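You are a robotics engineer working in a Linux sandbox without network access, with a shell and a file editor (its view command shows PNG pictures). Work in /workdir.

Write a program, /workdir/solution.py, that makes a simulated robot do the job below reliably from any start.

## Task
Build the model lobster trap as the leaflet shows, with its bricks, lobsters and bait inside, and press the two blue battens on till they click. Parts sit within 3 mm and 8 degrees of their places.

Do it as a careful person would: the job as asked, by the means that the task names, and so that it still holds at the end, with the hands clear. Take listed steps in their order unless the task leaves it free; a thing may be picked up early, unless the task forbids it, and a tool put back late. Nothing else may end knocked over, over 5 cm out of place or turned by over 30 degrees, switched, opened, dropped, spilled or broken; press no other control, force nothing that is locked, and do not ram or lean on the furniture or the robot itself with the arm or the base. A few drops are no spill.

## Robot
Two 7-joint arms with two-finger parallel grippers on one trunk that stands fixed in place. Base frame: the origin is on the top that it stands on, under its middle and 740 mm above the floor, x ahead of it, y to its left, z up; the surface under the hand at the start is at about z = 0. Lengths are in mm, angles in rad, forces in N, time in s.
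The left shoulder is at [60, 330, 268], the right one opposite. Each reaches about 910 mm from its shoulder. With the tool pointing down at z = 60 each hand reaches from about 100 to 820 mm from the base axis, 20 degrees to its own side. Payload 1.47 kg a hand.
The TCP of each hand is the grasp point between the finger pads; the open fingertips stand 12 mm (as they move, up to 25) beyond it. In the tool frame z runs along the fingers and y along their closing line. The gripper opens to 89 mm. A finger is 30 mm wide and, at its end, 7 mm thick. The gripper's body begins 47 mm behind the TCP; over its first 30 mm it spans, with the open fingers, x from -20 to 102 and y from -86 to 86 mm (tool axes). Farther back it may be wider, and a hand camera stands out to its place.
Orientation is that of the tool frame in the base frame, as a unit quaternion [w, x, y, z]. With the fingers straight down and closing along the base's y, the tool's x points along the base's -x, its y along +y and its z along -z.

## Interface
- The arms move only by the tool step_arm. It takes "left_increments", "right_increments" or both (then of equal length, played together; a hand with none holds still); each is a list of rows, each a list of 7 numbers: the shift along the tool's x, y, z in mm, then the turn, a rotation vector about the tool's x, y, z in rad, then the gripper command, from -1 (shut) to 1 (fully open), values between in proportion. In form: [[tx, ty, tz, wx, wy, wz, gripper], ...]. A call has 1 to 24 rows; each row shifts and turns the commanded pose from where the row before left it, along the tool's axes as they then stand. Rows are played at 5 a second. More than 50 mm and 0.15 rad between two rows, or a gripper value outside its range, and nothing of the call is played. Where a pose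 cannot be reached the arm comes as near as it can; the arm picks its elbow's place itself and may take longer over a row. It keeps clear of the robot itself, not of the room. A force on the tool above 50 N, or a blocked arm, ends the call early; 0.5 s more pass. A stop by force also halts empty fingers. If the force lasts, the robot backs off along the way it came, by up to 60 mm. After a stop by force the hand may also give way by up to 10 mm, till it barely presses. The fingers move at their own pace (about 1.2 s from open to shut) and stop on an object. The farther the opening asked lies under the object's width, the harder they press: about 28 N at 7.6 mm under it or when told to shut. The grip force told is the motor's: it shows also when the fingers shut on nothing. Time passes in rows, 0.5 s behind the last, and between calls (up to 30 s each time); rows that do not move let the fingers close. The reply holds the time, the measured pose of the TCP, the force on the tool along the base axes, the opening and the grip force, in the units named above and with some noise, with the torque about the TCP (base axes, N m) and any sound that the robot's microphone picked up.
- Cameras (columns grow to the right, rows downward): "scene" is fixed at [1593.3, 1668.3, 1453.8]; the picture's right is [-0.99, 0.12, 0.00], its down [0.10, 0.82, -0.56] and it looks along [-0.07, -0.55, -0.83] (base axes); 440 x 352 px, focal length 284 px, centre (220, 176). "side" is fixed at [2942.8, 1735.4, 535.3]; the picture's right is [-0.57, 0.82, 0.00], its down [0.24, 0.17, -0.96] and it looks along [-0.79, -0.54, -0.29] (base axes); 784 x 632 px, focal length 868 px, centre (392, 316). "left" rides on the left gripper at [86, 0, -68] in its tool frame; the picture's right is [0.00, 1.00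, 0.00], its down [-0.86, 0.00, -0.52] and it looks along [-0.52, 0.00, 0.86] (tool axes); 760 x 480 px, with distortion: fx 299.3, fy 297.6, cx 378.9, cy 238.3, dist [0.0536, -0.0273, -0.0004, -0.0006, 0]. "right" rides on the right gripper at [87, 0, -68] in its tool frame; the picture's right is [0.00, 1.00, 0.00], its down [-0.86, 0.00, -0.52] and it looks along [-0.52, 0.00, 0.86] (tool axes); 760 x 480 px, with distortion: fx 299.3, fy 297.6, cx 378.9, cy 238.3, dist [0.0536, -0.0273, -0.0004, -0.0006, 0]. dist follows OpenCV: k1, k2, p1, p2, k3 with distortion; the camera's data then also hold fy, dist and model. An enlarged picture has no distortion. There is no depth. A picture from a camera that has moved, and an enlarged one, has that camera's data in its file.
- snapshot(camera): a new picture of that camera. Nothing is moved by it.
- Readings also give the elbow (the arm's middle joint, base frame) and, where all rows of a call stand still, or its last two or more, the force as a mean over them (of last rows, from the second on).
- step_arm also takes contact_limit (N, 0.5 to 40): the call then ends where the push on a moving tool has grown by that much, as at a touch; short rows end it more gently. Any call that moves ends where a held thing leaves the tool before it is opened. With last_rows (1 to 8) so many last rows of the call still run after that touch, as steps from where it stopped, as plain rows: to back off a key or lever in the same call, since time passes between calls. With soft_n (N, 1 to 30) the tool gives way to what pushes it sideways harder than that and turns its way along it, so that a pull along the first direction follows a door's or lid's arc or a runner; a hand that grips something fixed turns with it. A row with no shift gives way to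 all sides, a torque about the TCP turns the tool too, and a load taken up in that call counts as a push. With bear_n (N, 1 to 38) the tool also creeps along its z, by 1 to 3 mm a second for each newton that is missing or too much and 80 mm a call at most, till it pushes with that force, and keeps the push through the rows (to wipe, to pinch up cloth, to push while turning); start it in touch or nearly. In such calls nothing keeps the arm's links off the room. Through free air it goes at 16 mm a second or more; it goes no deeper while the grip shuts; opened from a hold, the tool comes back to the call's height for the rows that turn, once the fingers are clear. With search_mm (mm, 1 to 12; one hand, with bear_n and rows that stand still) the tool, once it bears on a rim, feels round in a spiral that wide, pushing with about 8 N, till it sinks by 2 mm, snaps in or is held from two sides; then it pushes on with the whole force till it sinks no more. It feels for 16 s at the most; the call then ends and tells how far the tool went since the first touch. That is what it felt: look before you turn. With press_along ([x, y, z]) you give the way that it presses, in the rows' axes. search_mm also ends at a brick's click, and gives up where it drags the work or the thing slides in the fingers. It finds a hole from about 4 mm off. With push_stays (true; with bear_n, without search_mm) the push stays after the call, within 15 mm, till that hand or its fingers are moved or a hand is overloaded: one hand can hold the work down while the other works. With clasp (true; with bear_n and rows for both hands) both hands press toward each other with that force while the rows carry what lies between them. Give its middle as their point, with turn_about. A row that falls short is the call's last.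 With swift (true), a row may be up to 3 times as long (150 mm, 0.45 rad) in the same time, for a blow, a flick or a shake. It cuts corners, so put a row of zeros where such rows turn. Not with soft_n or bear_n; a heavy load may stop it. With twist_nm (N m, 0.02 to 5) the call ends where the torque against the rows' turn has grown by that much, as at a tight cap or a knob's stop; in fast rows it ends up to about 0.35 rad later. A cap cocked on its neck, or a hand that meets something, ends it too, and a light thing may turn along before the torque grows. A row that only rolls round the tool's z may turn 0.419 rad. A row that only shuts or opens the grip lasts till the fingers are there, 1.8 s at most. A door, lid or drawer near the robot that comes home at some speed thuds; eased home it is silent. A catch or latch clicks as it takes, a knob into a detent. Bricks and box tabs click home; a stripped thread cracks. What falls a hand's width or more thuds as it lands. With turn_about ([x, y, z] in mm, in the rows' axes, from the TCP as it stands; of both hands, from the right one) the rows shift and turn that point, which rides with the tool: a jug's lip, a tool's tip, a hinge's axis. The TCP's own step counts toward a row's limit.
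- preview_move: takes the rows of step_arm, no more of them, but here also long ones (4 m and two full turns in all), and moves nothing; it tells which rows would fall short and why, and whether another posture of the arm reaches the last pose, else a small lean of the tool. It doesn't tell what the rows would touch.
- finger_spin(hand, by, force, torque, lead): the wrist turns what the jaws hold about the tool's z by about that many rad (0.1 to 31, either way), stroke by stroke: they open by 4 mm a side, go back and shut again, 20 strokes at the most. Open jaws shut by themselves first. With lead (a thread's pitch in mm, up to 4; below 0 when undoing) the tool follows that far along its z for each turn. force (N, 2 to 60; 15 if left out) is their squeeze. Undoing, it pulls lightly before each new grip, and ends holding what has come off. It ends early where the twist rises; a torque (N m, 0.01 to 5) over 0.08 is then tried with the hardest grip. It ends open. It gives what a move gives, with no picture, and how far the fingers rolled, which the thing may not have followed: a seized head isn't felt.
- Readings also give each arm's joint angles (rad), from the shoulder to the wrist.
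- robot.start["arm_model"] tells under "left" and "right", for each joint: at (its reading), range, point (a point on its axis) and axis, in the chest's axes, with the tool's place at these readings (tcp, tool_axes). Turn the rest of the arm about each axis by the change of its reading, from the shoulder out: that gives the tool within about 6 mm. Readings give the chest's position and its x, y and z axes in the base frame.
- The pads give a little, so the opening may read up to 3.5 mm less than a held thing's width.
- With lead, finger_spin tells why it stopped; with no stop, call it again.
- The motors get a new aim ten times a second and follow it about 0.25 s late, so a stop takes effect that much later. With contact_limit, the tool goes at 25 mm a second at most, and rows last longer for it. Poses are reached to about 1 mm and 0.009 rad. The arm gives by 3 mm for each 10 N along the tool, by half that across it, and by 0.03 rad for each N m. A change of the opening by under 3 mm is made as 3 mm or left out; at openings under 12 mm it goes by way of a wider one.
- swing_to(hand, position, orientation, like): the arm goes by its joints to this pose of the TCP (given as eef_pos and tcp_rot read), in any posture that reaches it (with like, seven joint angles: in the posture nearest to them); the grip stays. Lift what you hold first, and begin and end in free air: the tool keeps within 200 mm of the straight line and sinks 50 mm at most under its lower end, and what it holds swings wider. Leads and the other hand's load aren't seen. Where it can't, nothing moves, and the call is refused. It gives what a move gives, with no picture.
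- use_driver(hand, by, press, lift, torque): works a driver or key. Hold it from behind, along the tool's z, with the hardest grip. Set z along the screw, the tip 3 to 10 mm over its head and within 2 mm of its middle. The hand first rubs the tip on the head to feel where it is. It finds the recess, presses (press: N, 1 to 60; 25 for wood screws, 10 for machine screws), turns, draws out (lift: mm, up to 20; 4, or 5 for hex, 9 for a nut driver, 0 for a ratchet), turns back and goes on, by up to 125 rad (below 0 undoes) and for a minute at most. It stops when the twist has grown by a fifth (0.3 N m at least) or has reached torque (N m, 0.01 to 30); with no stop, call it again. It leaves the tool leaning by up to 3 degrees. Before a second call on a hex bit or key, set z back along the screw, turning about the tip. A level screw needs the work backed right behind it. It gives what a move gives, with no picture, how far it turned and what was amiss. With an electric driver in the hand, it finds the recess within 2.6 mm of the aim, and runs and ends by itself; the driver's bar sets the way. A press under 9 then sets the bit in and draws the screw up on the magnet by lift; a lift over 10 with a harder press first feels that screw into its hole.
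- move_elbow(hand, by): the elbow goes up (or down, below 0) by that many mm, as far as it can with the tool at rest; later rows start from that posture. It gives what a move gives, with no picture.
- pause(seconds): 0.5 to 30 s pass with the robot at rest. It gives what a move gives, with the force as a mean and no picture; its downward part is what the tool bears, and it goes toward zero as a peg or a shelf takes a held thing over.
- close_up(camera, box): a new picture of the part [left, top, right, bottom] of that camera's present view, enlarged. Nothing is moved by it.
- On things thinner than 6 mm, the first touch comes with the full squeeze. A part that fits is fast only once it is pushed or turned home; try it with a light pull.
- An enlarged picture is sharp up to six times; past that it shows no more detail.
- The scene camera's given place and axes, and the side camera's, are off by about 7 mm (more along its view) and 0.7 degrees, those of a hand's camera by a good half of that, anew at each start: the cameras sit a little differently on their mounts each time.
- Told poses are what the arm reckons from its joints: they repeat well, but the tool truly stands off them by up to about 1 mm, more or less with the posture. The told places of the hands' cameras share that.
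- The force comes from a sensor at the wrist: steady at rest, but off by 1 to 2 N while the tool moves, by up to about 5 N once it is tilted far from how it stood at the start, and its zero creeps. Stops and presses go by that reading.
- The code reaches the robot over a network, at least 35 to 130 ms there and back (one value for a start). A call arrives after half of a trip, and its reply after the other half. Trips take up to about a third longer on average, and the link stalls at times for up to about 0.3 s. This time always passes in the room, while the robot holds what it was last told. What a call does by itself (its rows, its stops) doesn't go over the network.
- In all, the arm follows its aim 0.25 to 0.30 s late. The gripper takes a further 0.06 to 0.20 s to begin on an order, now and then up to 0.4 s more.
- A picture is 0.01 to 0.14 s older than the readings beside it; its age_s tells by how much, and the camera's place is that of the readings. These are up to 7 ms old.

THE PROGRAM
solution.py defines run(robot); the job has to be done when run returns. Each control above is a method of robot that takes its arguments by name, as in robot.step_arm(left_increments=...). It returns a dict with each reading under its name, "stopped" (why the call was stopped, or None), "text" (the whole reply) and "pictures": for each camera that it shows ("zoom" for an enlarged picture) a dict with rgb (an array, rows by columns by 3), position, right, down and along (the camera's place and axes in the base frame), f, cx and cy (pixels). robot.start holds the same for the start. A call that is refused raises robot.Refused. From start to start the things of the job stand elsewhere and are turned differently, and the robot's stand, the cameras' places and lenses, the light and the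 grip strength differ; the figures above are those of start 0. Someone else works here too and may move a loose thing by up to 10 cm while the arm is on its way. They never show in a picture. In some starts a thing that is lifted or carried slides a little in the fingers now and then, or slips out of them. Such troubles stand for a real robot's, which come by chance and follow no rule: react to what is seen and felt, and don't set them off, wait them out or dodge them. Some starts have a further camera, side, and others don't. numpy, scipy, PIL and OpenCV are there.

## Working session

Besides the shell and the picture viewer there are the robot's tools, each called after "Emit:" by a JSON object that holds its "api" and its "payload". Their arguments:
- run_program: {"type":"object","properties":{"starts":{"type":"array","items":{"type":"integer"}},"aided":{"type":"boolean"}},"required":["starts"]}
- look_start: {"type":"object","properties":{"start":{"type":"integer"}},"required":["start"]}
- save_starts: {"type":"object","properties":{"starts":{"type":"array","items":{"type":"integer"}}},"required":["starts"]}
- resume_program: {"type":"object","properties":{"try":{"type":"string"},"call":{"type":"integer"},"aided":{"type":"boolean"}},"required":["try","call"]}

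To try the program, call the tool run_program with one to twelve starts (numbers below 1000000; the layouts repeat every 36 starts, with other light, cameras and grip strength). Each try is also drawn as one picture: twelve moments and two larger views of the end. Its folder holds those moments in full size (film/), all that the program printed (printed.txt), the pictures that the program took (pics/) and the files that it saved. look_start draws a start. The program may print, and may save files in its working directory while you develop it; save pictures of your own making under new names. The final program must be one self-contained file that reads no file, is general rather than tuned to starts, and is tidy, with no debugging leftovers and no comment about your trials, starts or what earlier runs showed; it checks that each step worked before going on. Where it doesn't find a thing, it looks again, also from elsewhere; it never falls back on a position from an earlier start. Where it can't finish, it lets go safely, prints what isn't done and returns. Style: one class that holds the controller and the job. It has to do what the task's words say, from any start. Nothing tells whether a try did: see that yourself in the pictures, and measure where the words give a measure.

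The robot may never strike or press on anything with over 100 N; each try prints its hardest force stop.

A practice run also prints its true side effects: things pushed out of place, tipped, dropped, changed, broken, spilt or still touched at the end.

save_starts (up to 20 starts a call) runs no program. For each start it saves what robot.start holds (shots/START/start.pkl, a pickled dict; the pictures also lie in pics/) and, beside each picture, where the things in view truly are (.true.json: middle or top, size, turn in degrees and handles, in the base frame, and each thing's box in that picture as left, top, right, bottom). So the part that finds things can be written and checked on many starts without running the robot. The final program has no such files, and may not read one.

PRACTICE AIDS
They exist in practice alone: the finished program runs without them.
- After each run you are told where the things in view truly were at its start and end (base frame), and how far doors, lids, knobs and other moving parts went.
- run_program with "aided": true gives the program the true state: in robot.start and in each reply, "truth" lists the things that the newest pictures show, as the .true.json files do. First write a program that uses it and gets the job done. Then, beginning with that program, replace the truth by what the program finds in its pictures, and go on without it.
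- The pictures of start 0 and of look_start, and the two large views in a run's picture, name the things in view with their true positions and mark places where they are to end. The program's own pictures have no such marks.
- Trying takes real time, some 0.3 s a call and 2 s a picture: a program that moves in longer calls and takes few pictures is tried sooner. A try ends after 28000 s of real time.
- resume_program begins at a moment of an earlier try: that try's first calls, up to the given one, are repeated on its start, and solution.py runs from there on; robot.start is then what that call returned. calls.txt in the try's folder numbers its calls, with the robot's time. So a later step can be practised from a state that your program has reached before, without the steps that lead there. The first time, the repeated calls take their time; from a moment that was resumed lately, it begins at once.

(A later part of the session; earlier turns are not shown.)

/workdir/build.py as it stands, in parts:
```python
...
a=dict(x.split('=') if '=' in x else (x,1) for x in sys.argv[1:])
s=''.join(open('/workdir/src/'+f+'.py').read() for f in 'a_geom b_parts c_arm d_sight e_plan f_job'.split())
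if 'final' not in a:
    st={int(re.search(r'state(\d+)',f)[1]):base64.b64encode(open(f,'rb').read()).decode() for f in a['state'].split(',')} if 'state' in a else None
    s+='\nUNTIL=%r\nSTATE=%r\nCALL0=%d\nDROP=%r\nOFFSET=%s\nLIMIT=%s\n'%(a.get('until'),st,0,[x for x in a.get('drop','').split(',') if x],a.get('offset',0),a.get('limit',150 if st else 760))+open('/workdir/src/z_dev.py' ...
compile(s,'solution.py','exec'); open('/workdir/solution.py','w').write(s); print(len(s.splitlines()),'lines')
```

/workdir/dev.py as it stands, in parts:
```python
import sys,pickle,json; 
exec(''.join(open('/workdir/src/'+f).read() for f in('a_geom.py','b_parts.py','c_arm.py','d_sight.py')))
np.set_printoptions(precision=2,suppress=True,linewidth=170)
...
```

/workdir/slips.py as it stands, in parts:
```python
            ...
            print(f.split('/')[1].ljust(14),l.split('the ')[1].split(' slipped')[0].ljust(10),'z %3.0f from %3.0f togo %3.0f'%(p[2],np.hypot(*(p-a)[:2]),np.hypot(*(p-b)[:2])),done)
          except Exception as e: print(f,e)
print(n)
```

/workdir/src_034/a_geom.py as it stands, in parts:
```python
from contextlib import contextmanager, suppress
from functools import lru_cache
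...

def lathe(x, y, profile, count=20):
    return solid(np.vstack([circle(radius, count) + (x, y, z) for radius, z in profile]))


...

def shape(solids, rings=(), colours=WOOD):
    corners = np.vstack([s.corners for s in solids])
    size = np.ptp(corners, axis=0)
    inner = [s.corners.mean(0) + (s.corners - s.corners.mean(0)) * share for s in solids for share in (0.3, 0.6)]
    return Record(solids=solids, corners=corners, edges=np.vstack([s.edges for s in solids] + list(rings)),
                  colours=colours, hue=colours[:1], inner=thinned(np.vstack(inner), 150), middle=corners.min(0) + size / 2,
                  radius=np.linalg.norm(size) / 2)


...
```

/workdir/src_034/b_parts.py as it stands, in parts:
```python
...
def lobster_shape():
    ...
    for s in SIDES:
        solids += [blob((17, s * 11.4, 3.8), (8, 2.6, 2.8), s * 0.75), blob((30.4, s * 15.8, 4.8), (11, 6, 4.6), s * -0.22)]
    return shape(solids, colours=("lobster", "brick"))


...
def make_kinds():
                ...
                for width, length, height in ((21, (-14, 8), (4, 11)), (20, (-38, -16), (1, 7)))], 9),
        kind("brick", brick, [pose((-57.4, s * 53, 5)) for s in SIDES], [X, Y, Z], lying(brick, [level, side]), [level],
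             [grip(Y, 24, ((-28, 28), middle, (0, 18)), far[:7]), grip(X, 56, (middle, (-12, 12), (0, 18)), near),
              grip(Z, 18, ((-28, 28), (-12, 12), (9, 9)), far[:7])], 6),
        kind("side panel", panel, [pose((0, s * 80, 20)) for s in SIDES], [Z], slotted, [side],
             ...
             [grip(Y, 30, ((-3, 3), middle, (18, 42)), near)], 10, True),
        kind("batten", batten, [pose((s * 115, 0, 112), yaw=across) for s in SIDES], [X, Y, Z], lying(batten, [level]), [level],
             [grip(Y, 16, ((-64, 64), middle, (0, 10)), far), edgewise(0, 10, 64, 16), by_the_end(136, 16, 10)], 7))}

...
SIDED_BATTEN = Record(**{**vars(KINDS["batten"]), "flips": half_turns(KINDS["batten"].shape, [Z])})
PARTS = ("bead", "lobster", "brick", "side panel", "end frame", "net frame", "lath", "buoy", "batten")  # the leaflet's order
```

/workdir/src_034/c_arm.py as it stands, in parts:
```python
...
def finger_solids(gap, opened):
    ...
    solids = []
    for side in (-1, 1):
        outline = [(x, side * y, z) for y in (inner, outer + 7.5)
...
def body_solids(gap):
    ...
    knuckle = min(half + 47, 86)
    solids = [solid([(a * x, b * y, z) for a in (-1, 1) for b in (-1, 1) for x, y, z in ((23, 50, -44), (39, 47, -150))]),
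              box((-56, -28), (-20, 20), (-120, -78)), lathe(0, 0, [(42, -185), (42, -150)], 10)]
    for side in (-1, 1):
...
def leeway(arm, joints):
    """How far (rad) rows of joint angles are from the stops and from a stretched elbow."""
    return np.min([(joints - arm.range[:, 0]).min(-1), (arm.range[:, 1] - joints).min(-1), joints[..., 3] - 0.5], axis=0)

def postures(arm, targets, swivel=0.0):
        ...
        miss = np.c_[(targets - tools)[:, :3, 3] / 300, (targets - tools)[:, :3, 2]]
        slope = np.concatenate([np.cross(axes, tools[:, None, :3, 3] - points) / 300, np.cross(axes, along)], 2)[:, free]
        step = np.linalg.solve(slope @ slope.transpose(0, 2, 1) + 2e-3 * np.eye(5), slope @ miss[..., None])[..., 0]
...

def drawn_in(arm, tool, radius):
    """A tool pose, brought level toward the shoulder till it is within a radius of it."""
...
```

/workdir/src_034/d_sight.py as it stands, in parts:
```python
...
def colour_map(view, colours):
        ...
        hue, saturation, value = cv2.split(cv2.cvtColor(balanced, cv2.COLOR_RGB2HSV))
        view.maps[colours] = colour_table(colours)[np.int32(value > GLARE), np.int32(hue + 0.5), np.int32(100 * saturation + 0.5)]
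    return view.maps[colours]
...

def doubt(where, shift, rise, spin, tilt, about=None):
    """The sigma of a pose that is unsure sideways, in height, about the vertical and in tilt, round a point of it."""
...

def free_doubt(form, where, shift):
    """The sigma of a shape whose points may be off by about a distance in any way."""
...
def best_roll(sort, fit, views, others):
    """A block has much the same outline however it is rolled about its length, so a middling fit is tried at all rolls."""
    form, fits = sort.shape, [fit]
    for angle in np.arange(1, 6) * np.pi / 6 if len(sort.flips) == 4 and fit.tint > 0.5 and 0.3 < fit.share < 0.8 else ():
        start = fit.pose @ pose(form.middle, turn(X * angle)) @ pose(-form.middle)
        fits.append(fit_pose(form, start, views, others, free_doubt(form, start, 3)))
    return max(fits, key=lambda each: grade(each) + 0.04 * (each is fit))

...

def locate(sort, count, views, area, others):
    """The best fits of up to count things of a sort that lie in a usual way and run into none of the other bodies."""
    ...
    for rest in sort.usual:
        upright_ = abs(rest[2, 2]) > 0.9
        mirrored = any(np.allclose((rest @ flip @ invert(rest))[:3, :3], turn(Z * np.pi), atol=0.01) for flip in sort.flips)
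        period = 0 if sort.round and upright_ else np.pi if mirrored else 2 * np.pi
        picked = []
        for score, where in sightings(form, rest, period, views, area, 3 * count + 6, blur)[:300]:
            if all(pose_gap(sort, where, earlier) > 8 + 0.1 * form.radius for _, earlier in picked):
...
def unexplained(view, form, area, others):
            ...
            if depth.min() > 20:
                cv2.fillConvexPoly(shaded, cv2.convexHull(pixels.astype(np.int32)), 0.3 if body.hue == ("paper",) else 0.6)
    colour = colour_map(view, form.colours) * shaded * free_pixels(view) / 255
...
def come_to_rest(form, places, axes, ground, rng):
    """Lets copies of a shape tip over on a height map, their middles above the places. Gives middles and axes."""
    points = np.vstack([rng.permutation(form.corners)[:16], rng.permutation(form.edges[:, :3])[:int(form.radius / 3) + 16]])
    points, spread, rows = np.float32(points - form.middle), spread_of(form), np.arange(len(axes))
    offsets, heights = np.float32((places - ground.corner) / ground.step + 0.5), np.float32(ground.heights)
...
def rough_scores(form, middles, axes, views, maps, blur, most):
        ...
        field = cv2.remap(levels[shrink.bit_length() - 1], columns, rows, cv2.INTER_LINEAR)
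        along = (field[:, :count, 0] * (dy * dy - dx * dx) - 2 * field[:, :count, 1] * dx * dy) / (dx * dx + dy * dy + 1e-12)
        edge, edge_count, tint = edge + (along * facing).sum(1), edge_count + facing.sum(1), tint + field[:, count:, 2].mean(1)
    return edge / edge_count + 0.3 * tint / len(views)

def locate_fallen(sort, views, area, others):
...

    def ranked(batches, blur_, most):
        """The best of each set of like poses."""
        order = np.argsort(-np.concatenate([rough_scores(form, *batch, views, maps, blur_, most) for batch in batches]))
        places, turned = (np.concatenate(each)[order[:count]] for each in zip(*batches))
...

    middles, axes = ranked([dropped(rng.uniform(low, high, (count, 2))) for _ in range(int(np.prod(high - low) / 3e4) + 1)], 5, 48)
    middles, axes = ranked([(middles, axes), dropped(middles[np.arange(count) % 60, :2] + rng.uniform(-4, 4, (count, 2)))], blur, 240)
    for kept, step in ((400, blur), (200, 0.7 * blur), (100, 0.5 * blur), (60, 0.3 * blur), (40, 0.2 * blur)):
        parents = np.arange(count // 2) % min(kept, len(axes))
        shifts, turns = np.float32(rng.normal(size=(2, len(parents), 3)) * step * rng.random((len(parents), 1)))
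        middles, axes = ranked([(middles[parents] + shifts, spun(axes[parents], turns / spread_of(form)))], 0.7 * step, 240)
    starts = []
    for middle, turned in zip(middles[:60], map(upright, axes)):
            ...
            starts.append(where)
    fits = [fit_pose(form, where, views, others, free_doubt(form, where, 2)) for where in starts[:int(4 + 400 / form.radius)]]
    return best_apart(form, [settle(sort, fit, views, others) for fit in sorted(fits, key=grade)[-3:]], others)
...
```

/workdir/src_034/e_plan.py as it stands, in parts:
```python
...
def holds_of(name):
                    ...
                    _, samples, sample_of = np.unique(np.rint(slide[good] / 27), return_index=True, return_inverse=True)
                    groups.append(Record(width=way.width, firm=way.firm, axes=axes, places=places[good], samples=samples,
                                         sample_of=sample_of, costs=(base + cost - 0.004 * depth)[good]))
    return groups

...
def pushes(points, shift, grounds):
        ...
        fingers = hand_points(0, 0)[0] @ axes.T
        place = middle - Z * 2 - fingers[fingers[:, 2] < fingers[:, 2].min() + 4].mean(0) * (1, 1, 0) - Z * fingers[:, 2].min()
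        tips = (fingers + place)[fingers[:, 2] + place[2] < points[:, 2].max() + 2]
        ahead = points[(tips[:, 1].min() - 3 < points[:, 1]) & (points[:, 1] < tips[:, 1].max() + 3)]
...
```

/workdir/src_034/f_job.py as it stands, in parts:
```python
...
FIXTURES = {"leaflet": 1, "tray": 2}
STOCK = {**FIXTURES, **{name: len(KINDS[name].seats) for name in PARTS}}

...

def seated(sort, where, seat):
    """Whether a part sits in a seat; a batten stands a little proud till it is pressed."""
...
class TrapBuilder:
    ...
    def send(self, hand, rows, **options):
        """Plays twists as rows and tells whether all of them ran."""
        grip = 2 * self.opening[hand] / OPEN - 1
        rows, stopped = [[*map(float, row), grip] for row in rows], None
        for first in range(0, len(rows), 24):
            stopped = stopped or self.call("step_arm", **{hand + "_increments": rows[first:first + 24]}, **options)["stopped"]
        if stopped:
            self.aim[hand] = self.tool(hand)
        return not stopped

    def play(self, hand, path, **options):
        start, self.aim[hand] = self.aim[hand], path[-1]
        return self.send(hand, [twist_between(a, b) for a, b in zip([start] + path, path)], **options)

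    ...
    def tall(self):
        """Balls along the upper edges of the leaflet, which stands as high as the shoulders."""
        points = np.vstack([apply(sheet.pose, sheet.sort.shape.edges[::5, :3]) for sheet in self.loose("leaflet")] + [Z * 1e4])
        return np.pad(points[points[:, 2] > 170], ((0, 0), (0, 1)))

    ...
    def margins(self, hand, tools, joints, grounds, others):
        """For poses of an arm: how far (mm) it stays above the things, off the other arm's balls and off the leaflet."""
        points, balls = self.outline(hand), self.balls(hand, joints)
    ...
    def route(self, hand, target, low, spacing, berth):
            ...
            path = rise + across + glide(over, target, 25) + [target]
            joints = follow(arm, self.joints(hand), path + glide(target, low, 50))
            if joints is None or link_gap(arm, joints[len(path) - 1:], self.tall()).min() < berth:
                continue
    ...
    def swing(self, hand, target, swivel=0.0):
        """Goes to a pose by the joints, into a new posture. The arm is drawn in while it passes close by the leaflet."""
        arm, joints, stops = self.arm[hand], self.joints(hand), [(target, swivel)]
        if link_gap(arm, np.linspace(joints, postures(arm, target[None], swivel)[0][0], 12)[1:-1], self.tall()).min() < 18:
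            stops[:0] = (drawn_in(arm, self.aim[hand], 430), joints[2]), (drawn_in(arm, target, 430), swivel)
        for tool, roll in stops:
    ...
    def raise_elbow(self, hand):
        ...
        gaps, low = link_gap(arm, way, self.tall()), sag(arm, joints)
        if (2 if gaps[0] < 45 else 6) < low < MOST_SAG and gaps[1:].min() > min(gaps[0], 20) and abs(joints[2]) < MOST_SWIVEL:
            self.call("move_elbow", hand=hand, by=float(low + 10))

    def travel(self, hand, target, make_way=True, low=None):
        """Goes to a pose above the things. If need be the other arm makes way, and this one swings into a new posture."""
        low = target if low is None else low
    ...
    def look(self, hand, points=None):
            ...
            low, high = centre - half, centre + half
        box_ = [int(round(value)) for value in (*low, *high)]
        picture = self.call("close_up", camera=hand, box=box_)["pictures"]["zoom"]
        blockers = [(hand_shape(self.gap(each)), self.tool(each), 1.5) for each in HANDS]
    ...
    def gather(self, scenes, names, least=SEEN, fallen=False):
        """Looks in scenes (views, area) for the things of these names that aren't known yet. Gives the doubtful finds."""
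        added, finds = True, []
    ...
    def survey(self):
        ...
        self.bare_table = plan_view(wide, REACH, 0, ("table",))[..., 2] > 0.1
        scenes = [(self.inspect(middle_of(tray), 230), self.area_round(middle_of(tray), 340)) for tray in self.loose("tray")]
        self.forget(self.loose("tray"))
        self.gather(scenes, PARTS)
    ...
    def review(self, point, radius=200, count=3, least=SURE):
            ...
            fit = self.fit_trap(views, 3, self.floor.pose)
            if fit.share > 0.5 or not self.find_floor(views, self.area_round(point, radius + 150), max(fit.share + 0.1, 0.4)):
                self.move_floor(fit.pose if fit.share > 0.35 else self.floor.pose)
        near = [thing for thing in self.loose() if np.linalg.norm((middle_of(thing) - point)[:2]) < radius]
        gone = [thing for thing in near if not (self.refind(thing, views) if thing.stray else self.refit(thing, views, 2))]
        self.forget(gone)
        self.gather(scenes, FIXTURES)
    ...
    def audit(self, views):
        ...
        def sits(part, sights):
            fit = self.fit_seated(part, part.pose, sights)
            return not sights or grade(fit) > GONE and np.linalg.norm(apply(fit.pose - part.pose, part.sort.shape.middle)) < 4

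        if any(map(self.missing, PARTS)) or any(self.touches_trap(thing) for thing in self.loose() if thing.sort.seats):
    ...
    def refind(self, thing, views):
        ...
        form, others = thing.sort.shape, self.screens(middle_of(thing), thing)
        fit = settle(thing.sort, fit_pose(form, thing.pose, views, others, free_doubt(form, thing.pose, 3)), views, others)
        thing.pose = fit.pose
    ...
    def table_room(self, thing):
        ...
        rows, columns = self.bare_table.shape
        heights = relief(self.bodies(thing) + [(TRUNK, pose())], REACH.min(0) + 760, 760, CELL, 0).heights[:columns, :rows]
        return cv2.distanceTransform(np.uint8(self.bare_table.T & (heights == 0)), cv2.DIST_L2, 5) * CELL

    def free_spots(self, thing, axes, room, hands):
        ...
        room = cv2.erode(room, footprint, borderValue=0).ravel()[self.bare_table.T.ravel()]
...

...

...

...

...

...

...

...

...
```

```bash
cd /workdir && cat > /tmp/tidy1.py <<'E'
import sys; sys.path.insert(0,'/workdir')
from sub import *
import re
sub('a_geom.py',
('from contextlib import', '''"""Builds the model lobster trap.

The hands' cameras survey the table, and the known shapes of the kit are fitted to their pictures. The parts then go
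in by the leaflet's order. For each, a grip is chosen that is free both where it lies and at its seat; it is measured
in the hand, lowered by feel and checked in its seat. The battens are pressed till they are heard to click. After any
setback the robot looks again and plans afresh from what it sees.

TrapBuilder, at the end, holds the controller and the job. What comes before it only computes: geometry, the kit,
the arm's model, picture fitting and grip planning. Lengths are in mm, angles in rad, forces in N.
"""

from contextlib import'''),
('''inner=thinned(np.vstack(inner), 150), middle=corners.min(0) + size / 2,
                  radius=''','''inner=thinned(np.vstack(inner), 150),
                  middle=corners.min(0) + size / 2, radius='''),
('''colours=WOOD):
''','''colours=WOOD):
    """A body made of solids. Its first colour is its own; the others are those that it may also show or pass for."""
'''),
('''def lathe(x, y, profile, count=20):
''','''def lathe(x, y, profile, count=20):
    """An upright round solid; the profile lists (radius, z)."""
'''))
sub('b_parts.py',
('''s * 0.75), blob((30.4''','''s * 0.75),
                   blob((30.4'''),
(''' [X, Y, Z], lying(batten, [level]), [level],
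''',''' [X, Y, Z],
             lying(batten, [level]), [level],
'''),
('''PARTS = ("bead"''','''# in the order of the leaflet's steps
PARTS = ("bead"'''),("  # the leaflet's order",""))
sub('c_arm.py',
('''    solids = [solid([(a * x, b * y, z) for a in (-1, 1) for b in (-1, 1) for x, y, z in ((23, 50, -44), (39, 47, -150))]),
              box(''','''    housing = solid([(a * x, b * y, z) for a in SIDES for b in SIDES for x, y, z in ((23, 50, -44), (39, 47, -150))])
    solids = [housing, box('''),
('''    return np.min([(joints - arm.range[:, 0]).min(-1), (arm.range[:, 1] - joints).min(-1), joints[..., 3] - 0.5], axis=0)''',
'''    low, high = arm.range.T
    return np.min([(joints - low).min(-1), (high - joints).min(-1), joints[..., 3] - 0.5], axis=0)'''),
('''        slope = np.concatenate([np.cross(axes, tools[:, None, :3, 3] - points) / 300, np.cross(axes, along)], 2)[:, free]''',
'''        slope = np.dstack([np.cross(axes, tools[:, None, :3, 3] - points) / 300, np.cross(axes, along)])[:, free]'''),
('''def drawn_in(''','''def cuts_in(arm, path):
    """Whether a path passes close by the arm's own shoulder, and closer than its ends lie."""
    out = np.linalg.norm((np.array(path)[:, :3, 3] - arm.points[0])[:, :2], axis=1)
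    return out.min() < min(190, out[0] - 10, out[-1] - 10)


def drawn_in('''))
s=open('/workdir/src/c_arm.py').read().replace('for side in (-1, 1)','for side in SIDES'); open('/workdir/src/c_arm.py','w').write(s)
sub('d_sight.py',
('''        view.maps[colours] = colour_table(colours)[np.int32(value > GLARE), np.int32(hue + 0.5), np.int32(100 * saturation + 0.5)]''',
'''        cells = np.int32(value > GLARE), np.int32(hue + 0.5), np.int32(100 * saturation + 0.5)
        view.maps[colours] = colour_table(colours)[cells]'''),
('''"""A block has much the same outline however it is rolled about its length, so a middling fit is tried at all rolls."""''',
 '''"""Tries a middling fit of a block at all rolls about its length, since they have much the same outline."""'''),
('''    for angle in np.arange(1, 6) * np.pi / 6 if len(sort.flips) == 4 and fit.tint > 0.5 and 0.3 < fit.share < 0.8 else ():
        start = fit.pose @ pose(form.middle, turn(X * angle)) @ pose(-form.middle)
        fits.append(fit_pose(form, start, views, others, free_doubt(form, start, 3)))
''','''    if len(sort.flips) == 4 and fit.tint > 0.5 and 0.3 < fit.share < 0.8:
        for angle in np.arange(1, 6) * np.pi / 6:
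            start = fit.pose @ pose(form.middle, turn(X * angle)) @ pose(-form.middle)
            fits.append(fit_pose(form, start, views, others, free_doubt(form, 3)))
'''),
('def free_doubt(form, where, shift)','def free_doubt(form, shift)'),
('''        upright_ = abs(rest[2, 2]) > 0.9
        mirrored = any(np.allclose((rest @ flip @ invert(rest))[:3, :3], turn(Z * np.pi), atol=0.01) for flip in sort.flips)
        period = 0 if sort.round and upright_ else np.pi if mirrored else 2 * np.pi
''',''),
('sightings(form, rest, period, views, area, 3','sightings(form, rest, period_of(sort, rest), views, area, 3'),
('''def locate(sort''','''def period_of(sort, rest):
    """The turn about the vertical after which a resting thing looks the same again; 0 if it always does."""
    if sort.round and abs(rest[2, 2]) > 0.9:
        return 0
    likes = ((rest @ flip @ invert(rest))[:3, :3] for flip in sort.flips)
    return np.pi if any(np.allclose(axes, turn(Z * np.pi), atol=0.01) for axes in likes) else 2 * np.pi


def locate(sort'''),
('''                cv2.fillConvexPoly(shaded, cv2.convexHull(pixels.astype(np.int32)), 0.3 if body.hue == ("paper",) else 0.6)''',
 '''                cv2.fillConvexPoly(shaded, cv2.convexHull(np.int32(pixels)), 0.3 if body.hue == ("paper",) else 0.6)'''),
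('''rng.permutation(form.corners)[:16], rng''','''rng.permutation(form.corners)[:16],
                        rng'''),
('''        along = (field[:, :count, 0] * (dy * dy - dx * dx) - 2 * field[:, :count, 1] * dx * dy) / (dx * dx + dy * dy + 1e-12)
        edge, edge_count, tint = edge + (along * facing).sum(1), edge_count + facing.sum(1), tint + field[:, count:, 2].mean(1)
''','''        cosine, sine = field[:, :count, 0], field[:, :count, 1]
        along = (cosine * (dy * dy - dx * dx) - 2 * sine * dx * dy) / (dx * dx + dy * dy + 1e-12)
        edge, edge_count = edge + (along * facing).sum(1), edge_count + facing.sum(1)
        tint = tint + field[:, count:, 2].mean(1)
'''),
('''    middles, axes = ranked([dropped(rng.uniform(low, high, (count, 2))) for _ in range(int(np.prod(high - low) / 3e4) + 1)], 5, 48)
    middles, axes = ranked([(middles, axes), dropped(middles[np.arange(count) % 60, :2] + rng.uniform(-4, 4, (count, 2)))], blur, 240)
''','''    throws = int(np.prod(high - low) / 3e4) + 1
    middles, axes = ranked([dropped(rng.uniform(low, high, (count, 2))) for _ in range(throws)], 5, 48)
    nearby = middles[np.arange(count) % 60, :2] + rng.uniform(-4, 4, (count, 2))
    middles, axes = ranked([(middles, axes), dropped(nearby)], blur, 240)
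'''),
('''        middles, axes = ranked([(middles[parents] + shifts, spun(axes[parents], turns / spread_of(form)))], 0.7 * step, 240)
''','''        varied = middles[parents] + shifts, spun(axes[parents], turns / spread_of(form))
        middles, axes = ranked([varied], 0.7 * step, 240)
'''),
('free_doubt(form, where, 2)','free_doubt(form, 2)'),
('def ranked(batches, blur_, most)','def ranked(batches, softness, most)'),('maps, blur_, most) for batch in batches]))','maps, softness, most) for batch in batches]))'),
('''        order = np.argsort(-np.concatenate([rough_scores(form, *batch, views, maps, softness, most) for batch in batches]))
''','''        scores = np.concatenate([rough_scores(form, *batch, views, maps, softness, most) for batch in batches])
        order = np.argsort(-scores)
'''))
sub('e_plan.py',
('''                    groups.append(Record(width=way.width, firm=way.firm, axes=axes, places=places[good], samples=samples,
                                         sample_of=sample_of, costs=(base + cost - 0.004 * depth)[good]))''',
'''                    groups.append(Record(width=way.width, firm=way.firm, axes=axes, places=places[good],
                                         costs=(base + cost - 0.004 * depth)[good],
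                                         samples=samples, sample_of=sample_of))'''),
('''        place = middle - Z * 2 - fingers[fingers[:, 2] < fingers[:, 2].min() + 4].mean(0) * (1, 1, 0) - Z * fingers[:, 2].min()
''','''        bottom = fingers[:, 2].min()
        place = middle - Z * (2 + bottom) - fingers[fingers[:, 2] < bottom + 4].mean(0) * (1, 1, 0)
'''))
sub('f_job.py',
('''        grip = 2 * self.opening[hand] / OPEN - 1
        rows, stopped = [[*map(float, row), grip] for row in rows], None
        for first in range(0, len(rows), 24):
            stopped = stopped or self.call("step_arm", **{hand + "_increments": rows[first:first + 24]}, **options)["stopped"]
        if stopped:
            self.aim[hand] = self.tool(hand)
        return not stopped
''','''        rows = [[*map(float, row), 2 * self.opening[hand] / OPEN - 1] for row in rows]
        for first in range(0, len(rows), 24):
            if self.call("step_arm", **{hand + "_increments": rows[first:first + 24]}, **options)["stopped"]:
                self.aim[hand] = self.tool(hand)
                return False
        return True
'''),
('''    def play(self, hand, path, **options):
''','''    def play(self, hand, path, **options):
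        """Moves through a list of poses, one a row, and tells whether the last one was reached."""
'''),
('''        points = np.vstack([apply(sheet.pose, sheet.sort.shape.edges[::5, :3]) for sheet in self.loose("leaflet")] + [Z * 1e4])
''','''        edges = [apply(sheet.pose, sheet.sort.shape.edges[::5, :3]) for sheet in self.loose("leaflet")]
        points = np.vstack(edges + [Z * 1e4])
'''),
('how far (mm) it stays above the things, off the other arm\'s balls and off the leaflet','how far it stays above the things, off the other arm\'s balls and off the leaflet'),
('''            joints = follow(arm, self.joints(hand), path + glide(target, low, 50))
''','''            joints = None if cuts_in(arm, path) else follow(arm, self.joints(hand), path + glide(target, low, 50))
'''),
('The arm is drawn in while it passes close by the leaflet','The arm is drawn in while it passes the leaflet'),
('''        if link_gap(arm, np.linspace(joints, postures(arm, target[None], swivel)[0][0], 12)[1:-1], self.tall()).min() < 18:
''','''        way = np.linspace(joints, postures(arm, target[None], swivel)[0][0], 12)[1:-1]
        if link_gap(arm, way, self.tall()).min() < 18:
'''),
('''        if (2 if gaps[0] < 45 else 6) < low < MOST_SAG and gaps[1:].min() > min(gaps[0], 20) and abs(joints[2]) < MOST_SWIVEL:
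''','''        worthwhile = (2 if gaps[0] < 45 else 6) < low < MOST_SAG and abs(joints[2]) < MOST_SWIVEL
        if worthwhile and gaps[1:].min() > min(gaps[0], 20):
'''),
('If need be the other arm makes way, and this one swings into a new posture','If need be the other arm makes way, and this one takes a new posture'),
('''"""Looks in scenes (views, area) for the things of these names that aren't known yet. Gives the doubtful finds."""''',
 '''"""Looks in scenes (views, area) for the missing things of these names. Gives the doubtful finds."""'''),
('''self.area_round(middle_of(tray), 340)) for tray in''','''self.area_round(middle_of(tray), 340))
                  for tray in'''),
('''            if fit.share > 0.5 or not self.find_floor(views, self.area_round(point, radius + 150), max(fit.share + 0.1, 0.4)):
''','''            wider = self.area_round(point, radius + 150)
            if fit.share > 0.5 or not self.find_floor(views, wider, max(fit.share + 0.1, 0.4)):
'''),
('''for thing in near if not (self.refind''','''for thing in near
                if not (self.refind'''),
('''            return not sights or grade(fit) > GONE and np.linalg.norm(apply(fit.pose - part.pose, part.sort.shape.middle)) < 4
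''','''            shift = apply(fit.pose, part.sort.shape.middle) - middle_of(part)
            return not sights or (grade(fit) > GONE and np.linalg.norm(shift) < 4)
'''),
('free_doubt(form, thing.pose, 3)','free_doubt(form, 3)'),
('''        heights = relief(self.bodies(thing) + [(TRUNK, pose())], REACH.min(0) + 760, 760, CELL, 0).heights[:columns, :rows]
        return cv2.distanceTransform(np.uint8(self.bare_table.T & (heights == 0)), cv2.DIST_L2, 5) * CELL
''','''        heights = relief(self.bodies(thing) + [(TRUNK, pose())], REACH.min(0) + 760, 760, CELL, 0).heights
        empty = self.bare_table.T & (heights[:columns, :rows] == 0)
        return cv2.distanceTransform(np.uint8(empty), cv2.DIST_L2, 5) * CELL
'''),
('''        places, height = REACH.min(0) + CELL * np.argwhere(self.bare_table.T), -((form.corners - form.middle) @ axes[2]).min()
''','''        places = REACH.min(0) + CELL * np.argwhere(self.bare_table.T)
        height = -((form.corners - form.middle) @ axes[2]).min()
'''),
('''"""Transfers that let a part go a little above the bare table in one of some turns; in batches, the best spots first."""''',
 '''"""Batches of transfers that let a part go just above the bare table in some turns, the best spots first."""'''),
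('''take.groups) for where, around in spots''','''take.groups)
                       for where, around in spots'''),
('''        for drop in (0, 8):
            for firsts in self.layings(thing, take, [spin @ rest[:3, :3] for spin in spins for rest in sort.rests], drop):
''','''        turns = [spin @ rest[:3, :3] for spin in spins for rest in sort.rests]
        for drop in (0, 8):
            for firsts in self.layings(thing, take, turns, drop):
'''),
('''        for tilt in (0.6, 1.25):
            leans = [turn(axis * tilt) @ sort.rests[0][:3, :3] for axis in (X, -X, Y, -Y)[:2 if sort.shape.radius > 60 else 4]]
''','''        hinges = (X, -X) if sort.shape.radius > 60 else (X, -X, Y, -Y)
        for tilt in (0.6, 1.25):
            leans = [turn(hinge * tilt) @ sort.rests[0][:3, :3] for hinge in hinges]
'''),
('''                options += [(plan.cost, thing, [plan], True)
                            for plan in islice(transfers(sort, self.stance(thing, thing.pose, give.groups), give, HANDS), 1)]
''','''                direct = transfers(sort, self.stance(thing, thing.pose, give.groups), give, HANDS)
                options += [(plan.cost, thing, [plan], True) for plan in islice(direct, 1)]
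'''),
('''                                if cost < AWKWARD and not any(np.allclose(tool, failed, atol=5) for failed in self.shunned)]''',
'''                                if cost < AWKWARD
                                and not any(np.allclose(tool, failed, atol=5) for failed in self.shunned)]'''),
('''            near = sorted((each for each in self.all_but(thing, *gone) if each.sort.seats and distance(each) < 90), key=distance)
            parts = self.lying_over(thing, where, gone) or [each for each in near if self.free(thing, where, among, gone + [each])]
''','''            near = [each for each in self.all_but(thing, *gone) if each.sort.seats and distance(each) < 90]
            near.sort(key=distance)
            parts = self.lying_over(thing, where, gone)
            parts = parts or [each for each in near if self.free(thing, where, among, gone + [each])]
'''),
('''            part = next((each for each in parts if not clicked_home(each) and self.free(each, each.pose, None, gone)), None)
''','''            movable = (each for each in parts if not clicked_home(each) and self.free(each, each.pose, None, gone))
            part = next(movable, None)
'''),
('''width=plan.width, seat=None, goal=None,
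                           tries=0, origin=self.tool(hand) @ invert(plan.hold))''','''width=plan.width,
                           origin=self.tool(hand) @ invert(plan.hold), seat=None, goal=None, tries=0)'''),
('''        free, _ = hand_room(grounds_at(self.bodies(thing), middle), plan.width,''','''        grounds = grounds_at(self.bodies(thing), middle)
        free, _ = hand_room(grounds, plan.width,'''),
('''            thing.pose, second.flip = self.tool(first.hand) @ load.pose, invert(first.goal) @ second.tool @ invert(second.hold)
''','''            thing.pose = self.tool(first.hand) @ load.pose
            second.flip = invert(first.goal) @ second.tool @ invert(second.hold)
'''),
('or makes a move that leads to that','or makes a move toward that'),
('''        levers = np.array([np.c_[np.eye(3), np.cross(np.eye(3), corner).T][:2] for corner in thinned(sort.shape.corners, 12)])
        doubts = [np.trace(levers @ np.linalg.inv(known + insight(sort.shape, part, eye, screens)) @ levers.transpose(0, 2, 1),
                           axis1=1, axis2=2).mean() for eye in (tools @ CAMERA)[:, :3, 3]]
''','''        doubts = [level_variance(sort.shape, known + insight(sort.shape, part, eye, screens))
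                  for eye in (tools @ CAMERA)[:, :3, 3]]
'''),
('''                fit = fit_pose(sort.shape, tool @ load.pose, views, screens, held_doubt(sort, tool, load.pose, slide, aside))
''','''                sigma = held_doubt(sort, tool, load.pose, slide, aside)
                fit = fit_pose(sort.shape, tool @ load.pose, views, screens, sigma)
'''),
('Gives the move that takes the second view to agree with the first."""','Gives the move that makes them agree, and the trap\'s pose."""'),
('''        views = [self.look(each, np.vstack([corners_of(thing, 15), corners_of(self.floor, 15)])) for each in (hand, other(hand))]
''','''        points = np.vstack([corners_of(thing, 15), corners_of(self.floor, 15)])
        views = [self.look(each, points) for each in (hand, other(hand))]
'''),
('''            if force > HARDEST:
                batten.sort, batten.pose = SIDED_BATTEN, min(like_poses(KINDS["batten"], batten.pose), key=lambda p: p[2, 2])
''','''            if force > HARDEST:  # then it lies on its wrong face, and is taken as upside down from here on
                batten.sort = SIDED_BATTEN
                batten.pose = min(like_poses(KINDS["batten"], batten.pose), key=lambda each: each[2, 2])
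'''),
('a carried part goes back over the place it came from, and down there unless it is kept','a carried part goes back over where it came from, and down unless it is kept'),
('''    def standoff(self, thing, plan):
        """How far the hand has to be backed from a hold for its fingers to be clear of the part."""
        way = (backed(plan.tool, 1) - plan.tool)[:3, 3]
        fingers = apply(thing.pose @ plan.flip @ plan.hold, hand_points(plan.opening, plan.opening)[0])
        return max((corners_of(thing) @ way).max() + 10 - (fingers @ way).min(), 15)

''',''),
('''def seated(sort''','''def standoff_of(thing, plan):
    """How far the hand has to be backed from a hold for its fingers to be clear of the part."""
    way = (backed(plan.tool, 1) - plan.tool)[:3, 3]
    fingers = apply(thing.pose @ plan.flip @ plan.hold, hand_points(plan.opening, plan.opening)[0])
    return max((corners_of(thing) @ way).max() + 10 - (fingers @ way).min(), 15)


def seated(sort'''),
('plan.hand, self.standoff(thing','plan.hand, standoff_of(thing'),('plan.tool, self.standoff(thing','plan.tool, standoff_of(thing'),
('box_ = [','bounds = ['),('box=box_','box=bounds'),
('''            except Setback as setback:
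                trouble = setback
''','''            except (Setback, *MISCALCULATIONS) as setback:
                trouble = setback
'''),
('''STOCK = {''','''MISCALCULATIONS = ArithmeticError, LookupError, ValueError, cv2.error  # what a fit to a bad picture may raise
STOCK = {'''),
('''    def build(self):
''','''    def build(self):
        """Does the whole job, or as much of it as can be done, and leaves the hands empty and clear."""
'''))
sub('d_sight.py',('''def doubt(where''','''def level_variance(form, evidence):
    """How unsure (mm squared) the level places of a shape's corners are, given the weight of the evidence."""
    levers = np.array([np.c_[np.eye(3), np.cross(np.eye(3), corner).T][:2] for corner in thinned(form.corners, 12)])
    return np.trace(levers @ np.linalg.inv(evidence) @ levers.transpose(0, 2, 1), axis1=1, axis2=2).mean()


def doubt(where'''))
sub('z_dev.py',('''        except (Setback, DeadEnd) as e:
            if not getattr(e, 'told', 0): _log('SETBACK', e); e.told = 1
''','''        except Exception as e:
            if not getattr(e, 'told', 0): _log('SETBACK', e if isinstance(e, (Setback, DeadEnd)) else _tb.format_exc()); e.told = 1
'''))
E
python /tmp/tidy1.py && python build.py final && awk 'length>120 {print NR": "$0}' solution.py; python -c "import solution"; grep -n "free_doubt" *.py | grep -v "^solution" | cut -c1-100 | head; cat t_fetch.py
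```

```text
2488 lines
931:     return min(np.linalg.norm(apply(first @ flip, corners) - apply(second, corners), axis=1).max() for flip in sort.flips)
exp1.py:912:def free_doubt(form, where, shift):
exp1.py:938:        fits.append(fit_pose(form, start, views, others, free_doubt(form, start, 3)))
exp1.py:1100:    fits = [fit_pose(form, where, views, others, free_doubt(form, where, 2)) for where 
exp1.py:1759:        fit = settle(thing.sort, fit_pose(form, thing.pose, views, others, free_doubt(f
t38.py:10:            f=fit_pose(form,w,vs,others,free_doubt(form,w,2)); maps=[unexplained(v,form,ar
t43.py:11:        f=fit_pose(form,s,views,others,free_doubt(form,s,3))
"t_fetch.py RUN k...: what fetch would do"
from rp import *
def rel(b,p): return apply(invert(b.floor.pose),p).round()
def dry(b,tag=''):
    out=[]
    def pick(thing,plan,w):
        close=any(b.in_trap(p,15) for p in apply(thing.pose,thinned(thing.sort.skin,100)))
        out.append('pick %s@%s %s c%.2f w%d tilt%.0f close%d out%s'%(thing.sort.name,rel(b,middle_of(thing)),plan.hand,plan.cost,plan.width,np.degrees(np.arccos(-plan.tool[2,2])),close,b.way_out(thing,plan).round() if close else '')); b.load=Record(thing=thing,hand=plan.hand)
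    b.pick=pick; b.hand_over=lambda a,c: out.append('over %.2f'%c.cost); b.set_down=lambda g: out.append('down %s z%s'%(g[:3,3].round(),g[:3,2])); b.review=lambda *a:0
    b.shove=lambda h,t,s: out.append('shove %s %s z%s by %s'%(h,rel(b,t[:3,3]),t[:3,2],(s@b.floor.pose[:3,:3]).round()))
    sort,seat=b.open_seats()[0]; t0=time.process_time()
    if b.missing(sort.name): print(tag,sort.name,'missing'); return
    try: b.fetch(sort,seat)
    except Setback as e: out.append('SETBACK %s'%e)
    print(tag,sort.name,'%.1fs'%(time.process_time()-t0),*out,sep=' | ',flush=True)
if __name__=='__main__':
    R=Run.__new__(Run); R.dir='/workdir/runs/'+sys.argv[1]
    ks=list(map(int,sys.argv[2:])) or sorted(int(f.split('state')[-1][:-4]) for f in glob.glob(R.dir+'/state*.pkl'))
    for k in ks: dry(R.state(k),k)
```

```bash
cd /workdir && python - <<'E'
from sub import *
sub('d_sight.py',('''    return min(np.linalg.norm(apply(first @ flip, corners) - apply(second, corners), axis=1).max() for flip in sort.flips)''','''    return min(np.linalg.norm(apply(first @ flip - second, corners), axis=1).max() for flip in sort.flips)'''))
sub('f_job.py',("# then it lies on its wrong face, and is taken as upside down from here on","# it may lie on its wrong face, so it is taken as upside down from here on"))
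E
python build.py drop=3 limit=900 && timeout 500 python t_fetch.py 034_start219 | cut -c1-150 | tail -8
```

```text
2623 lines
311 | lath | 2.6s | pick lath@[-301.   33.   29.] right c2.15 w18 tilt0 close0 out
337 | lath | 1.9s | pick lath@[-309.  -12.   29.] left c3.35 w18 tilt30 close0 out
361 | lath | 45.8s | pick lath@[-319.  -58.   29.] left c3.61 w18 tilt30 close0 out
381 | lath | 20.9s | pick lath@[-328. -103.   29.] left c4.85 w18 tilt15 close0 out | over 1.91 | over 3.05
428 | buoy | 1.4s | pick buoy@[ 392. -124.   51.] left c1.92 w30 tilt30 close0 out
449 | batten | 1.6s | pick batten@[350.  14.  25.] right c2.25 w16 tilt7 close0 out
471 | batten | 0.7s | pick batten@[253.   3.  23.] right c0.74 w16 tilt0 close0 out
515 | batten | 32.2s | pick batten@[400.   6.  23.] right c4.16 w16 tilt0 close0 out
```

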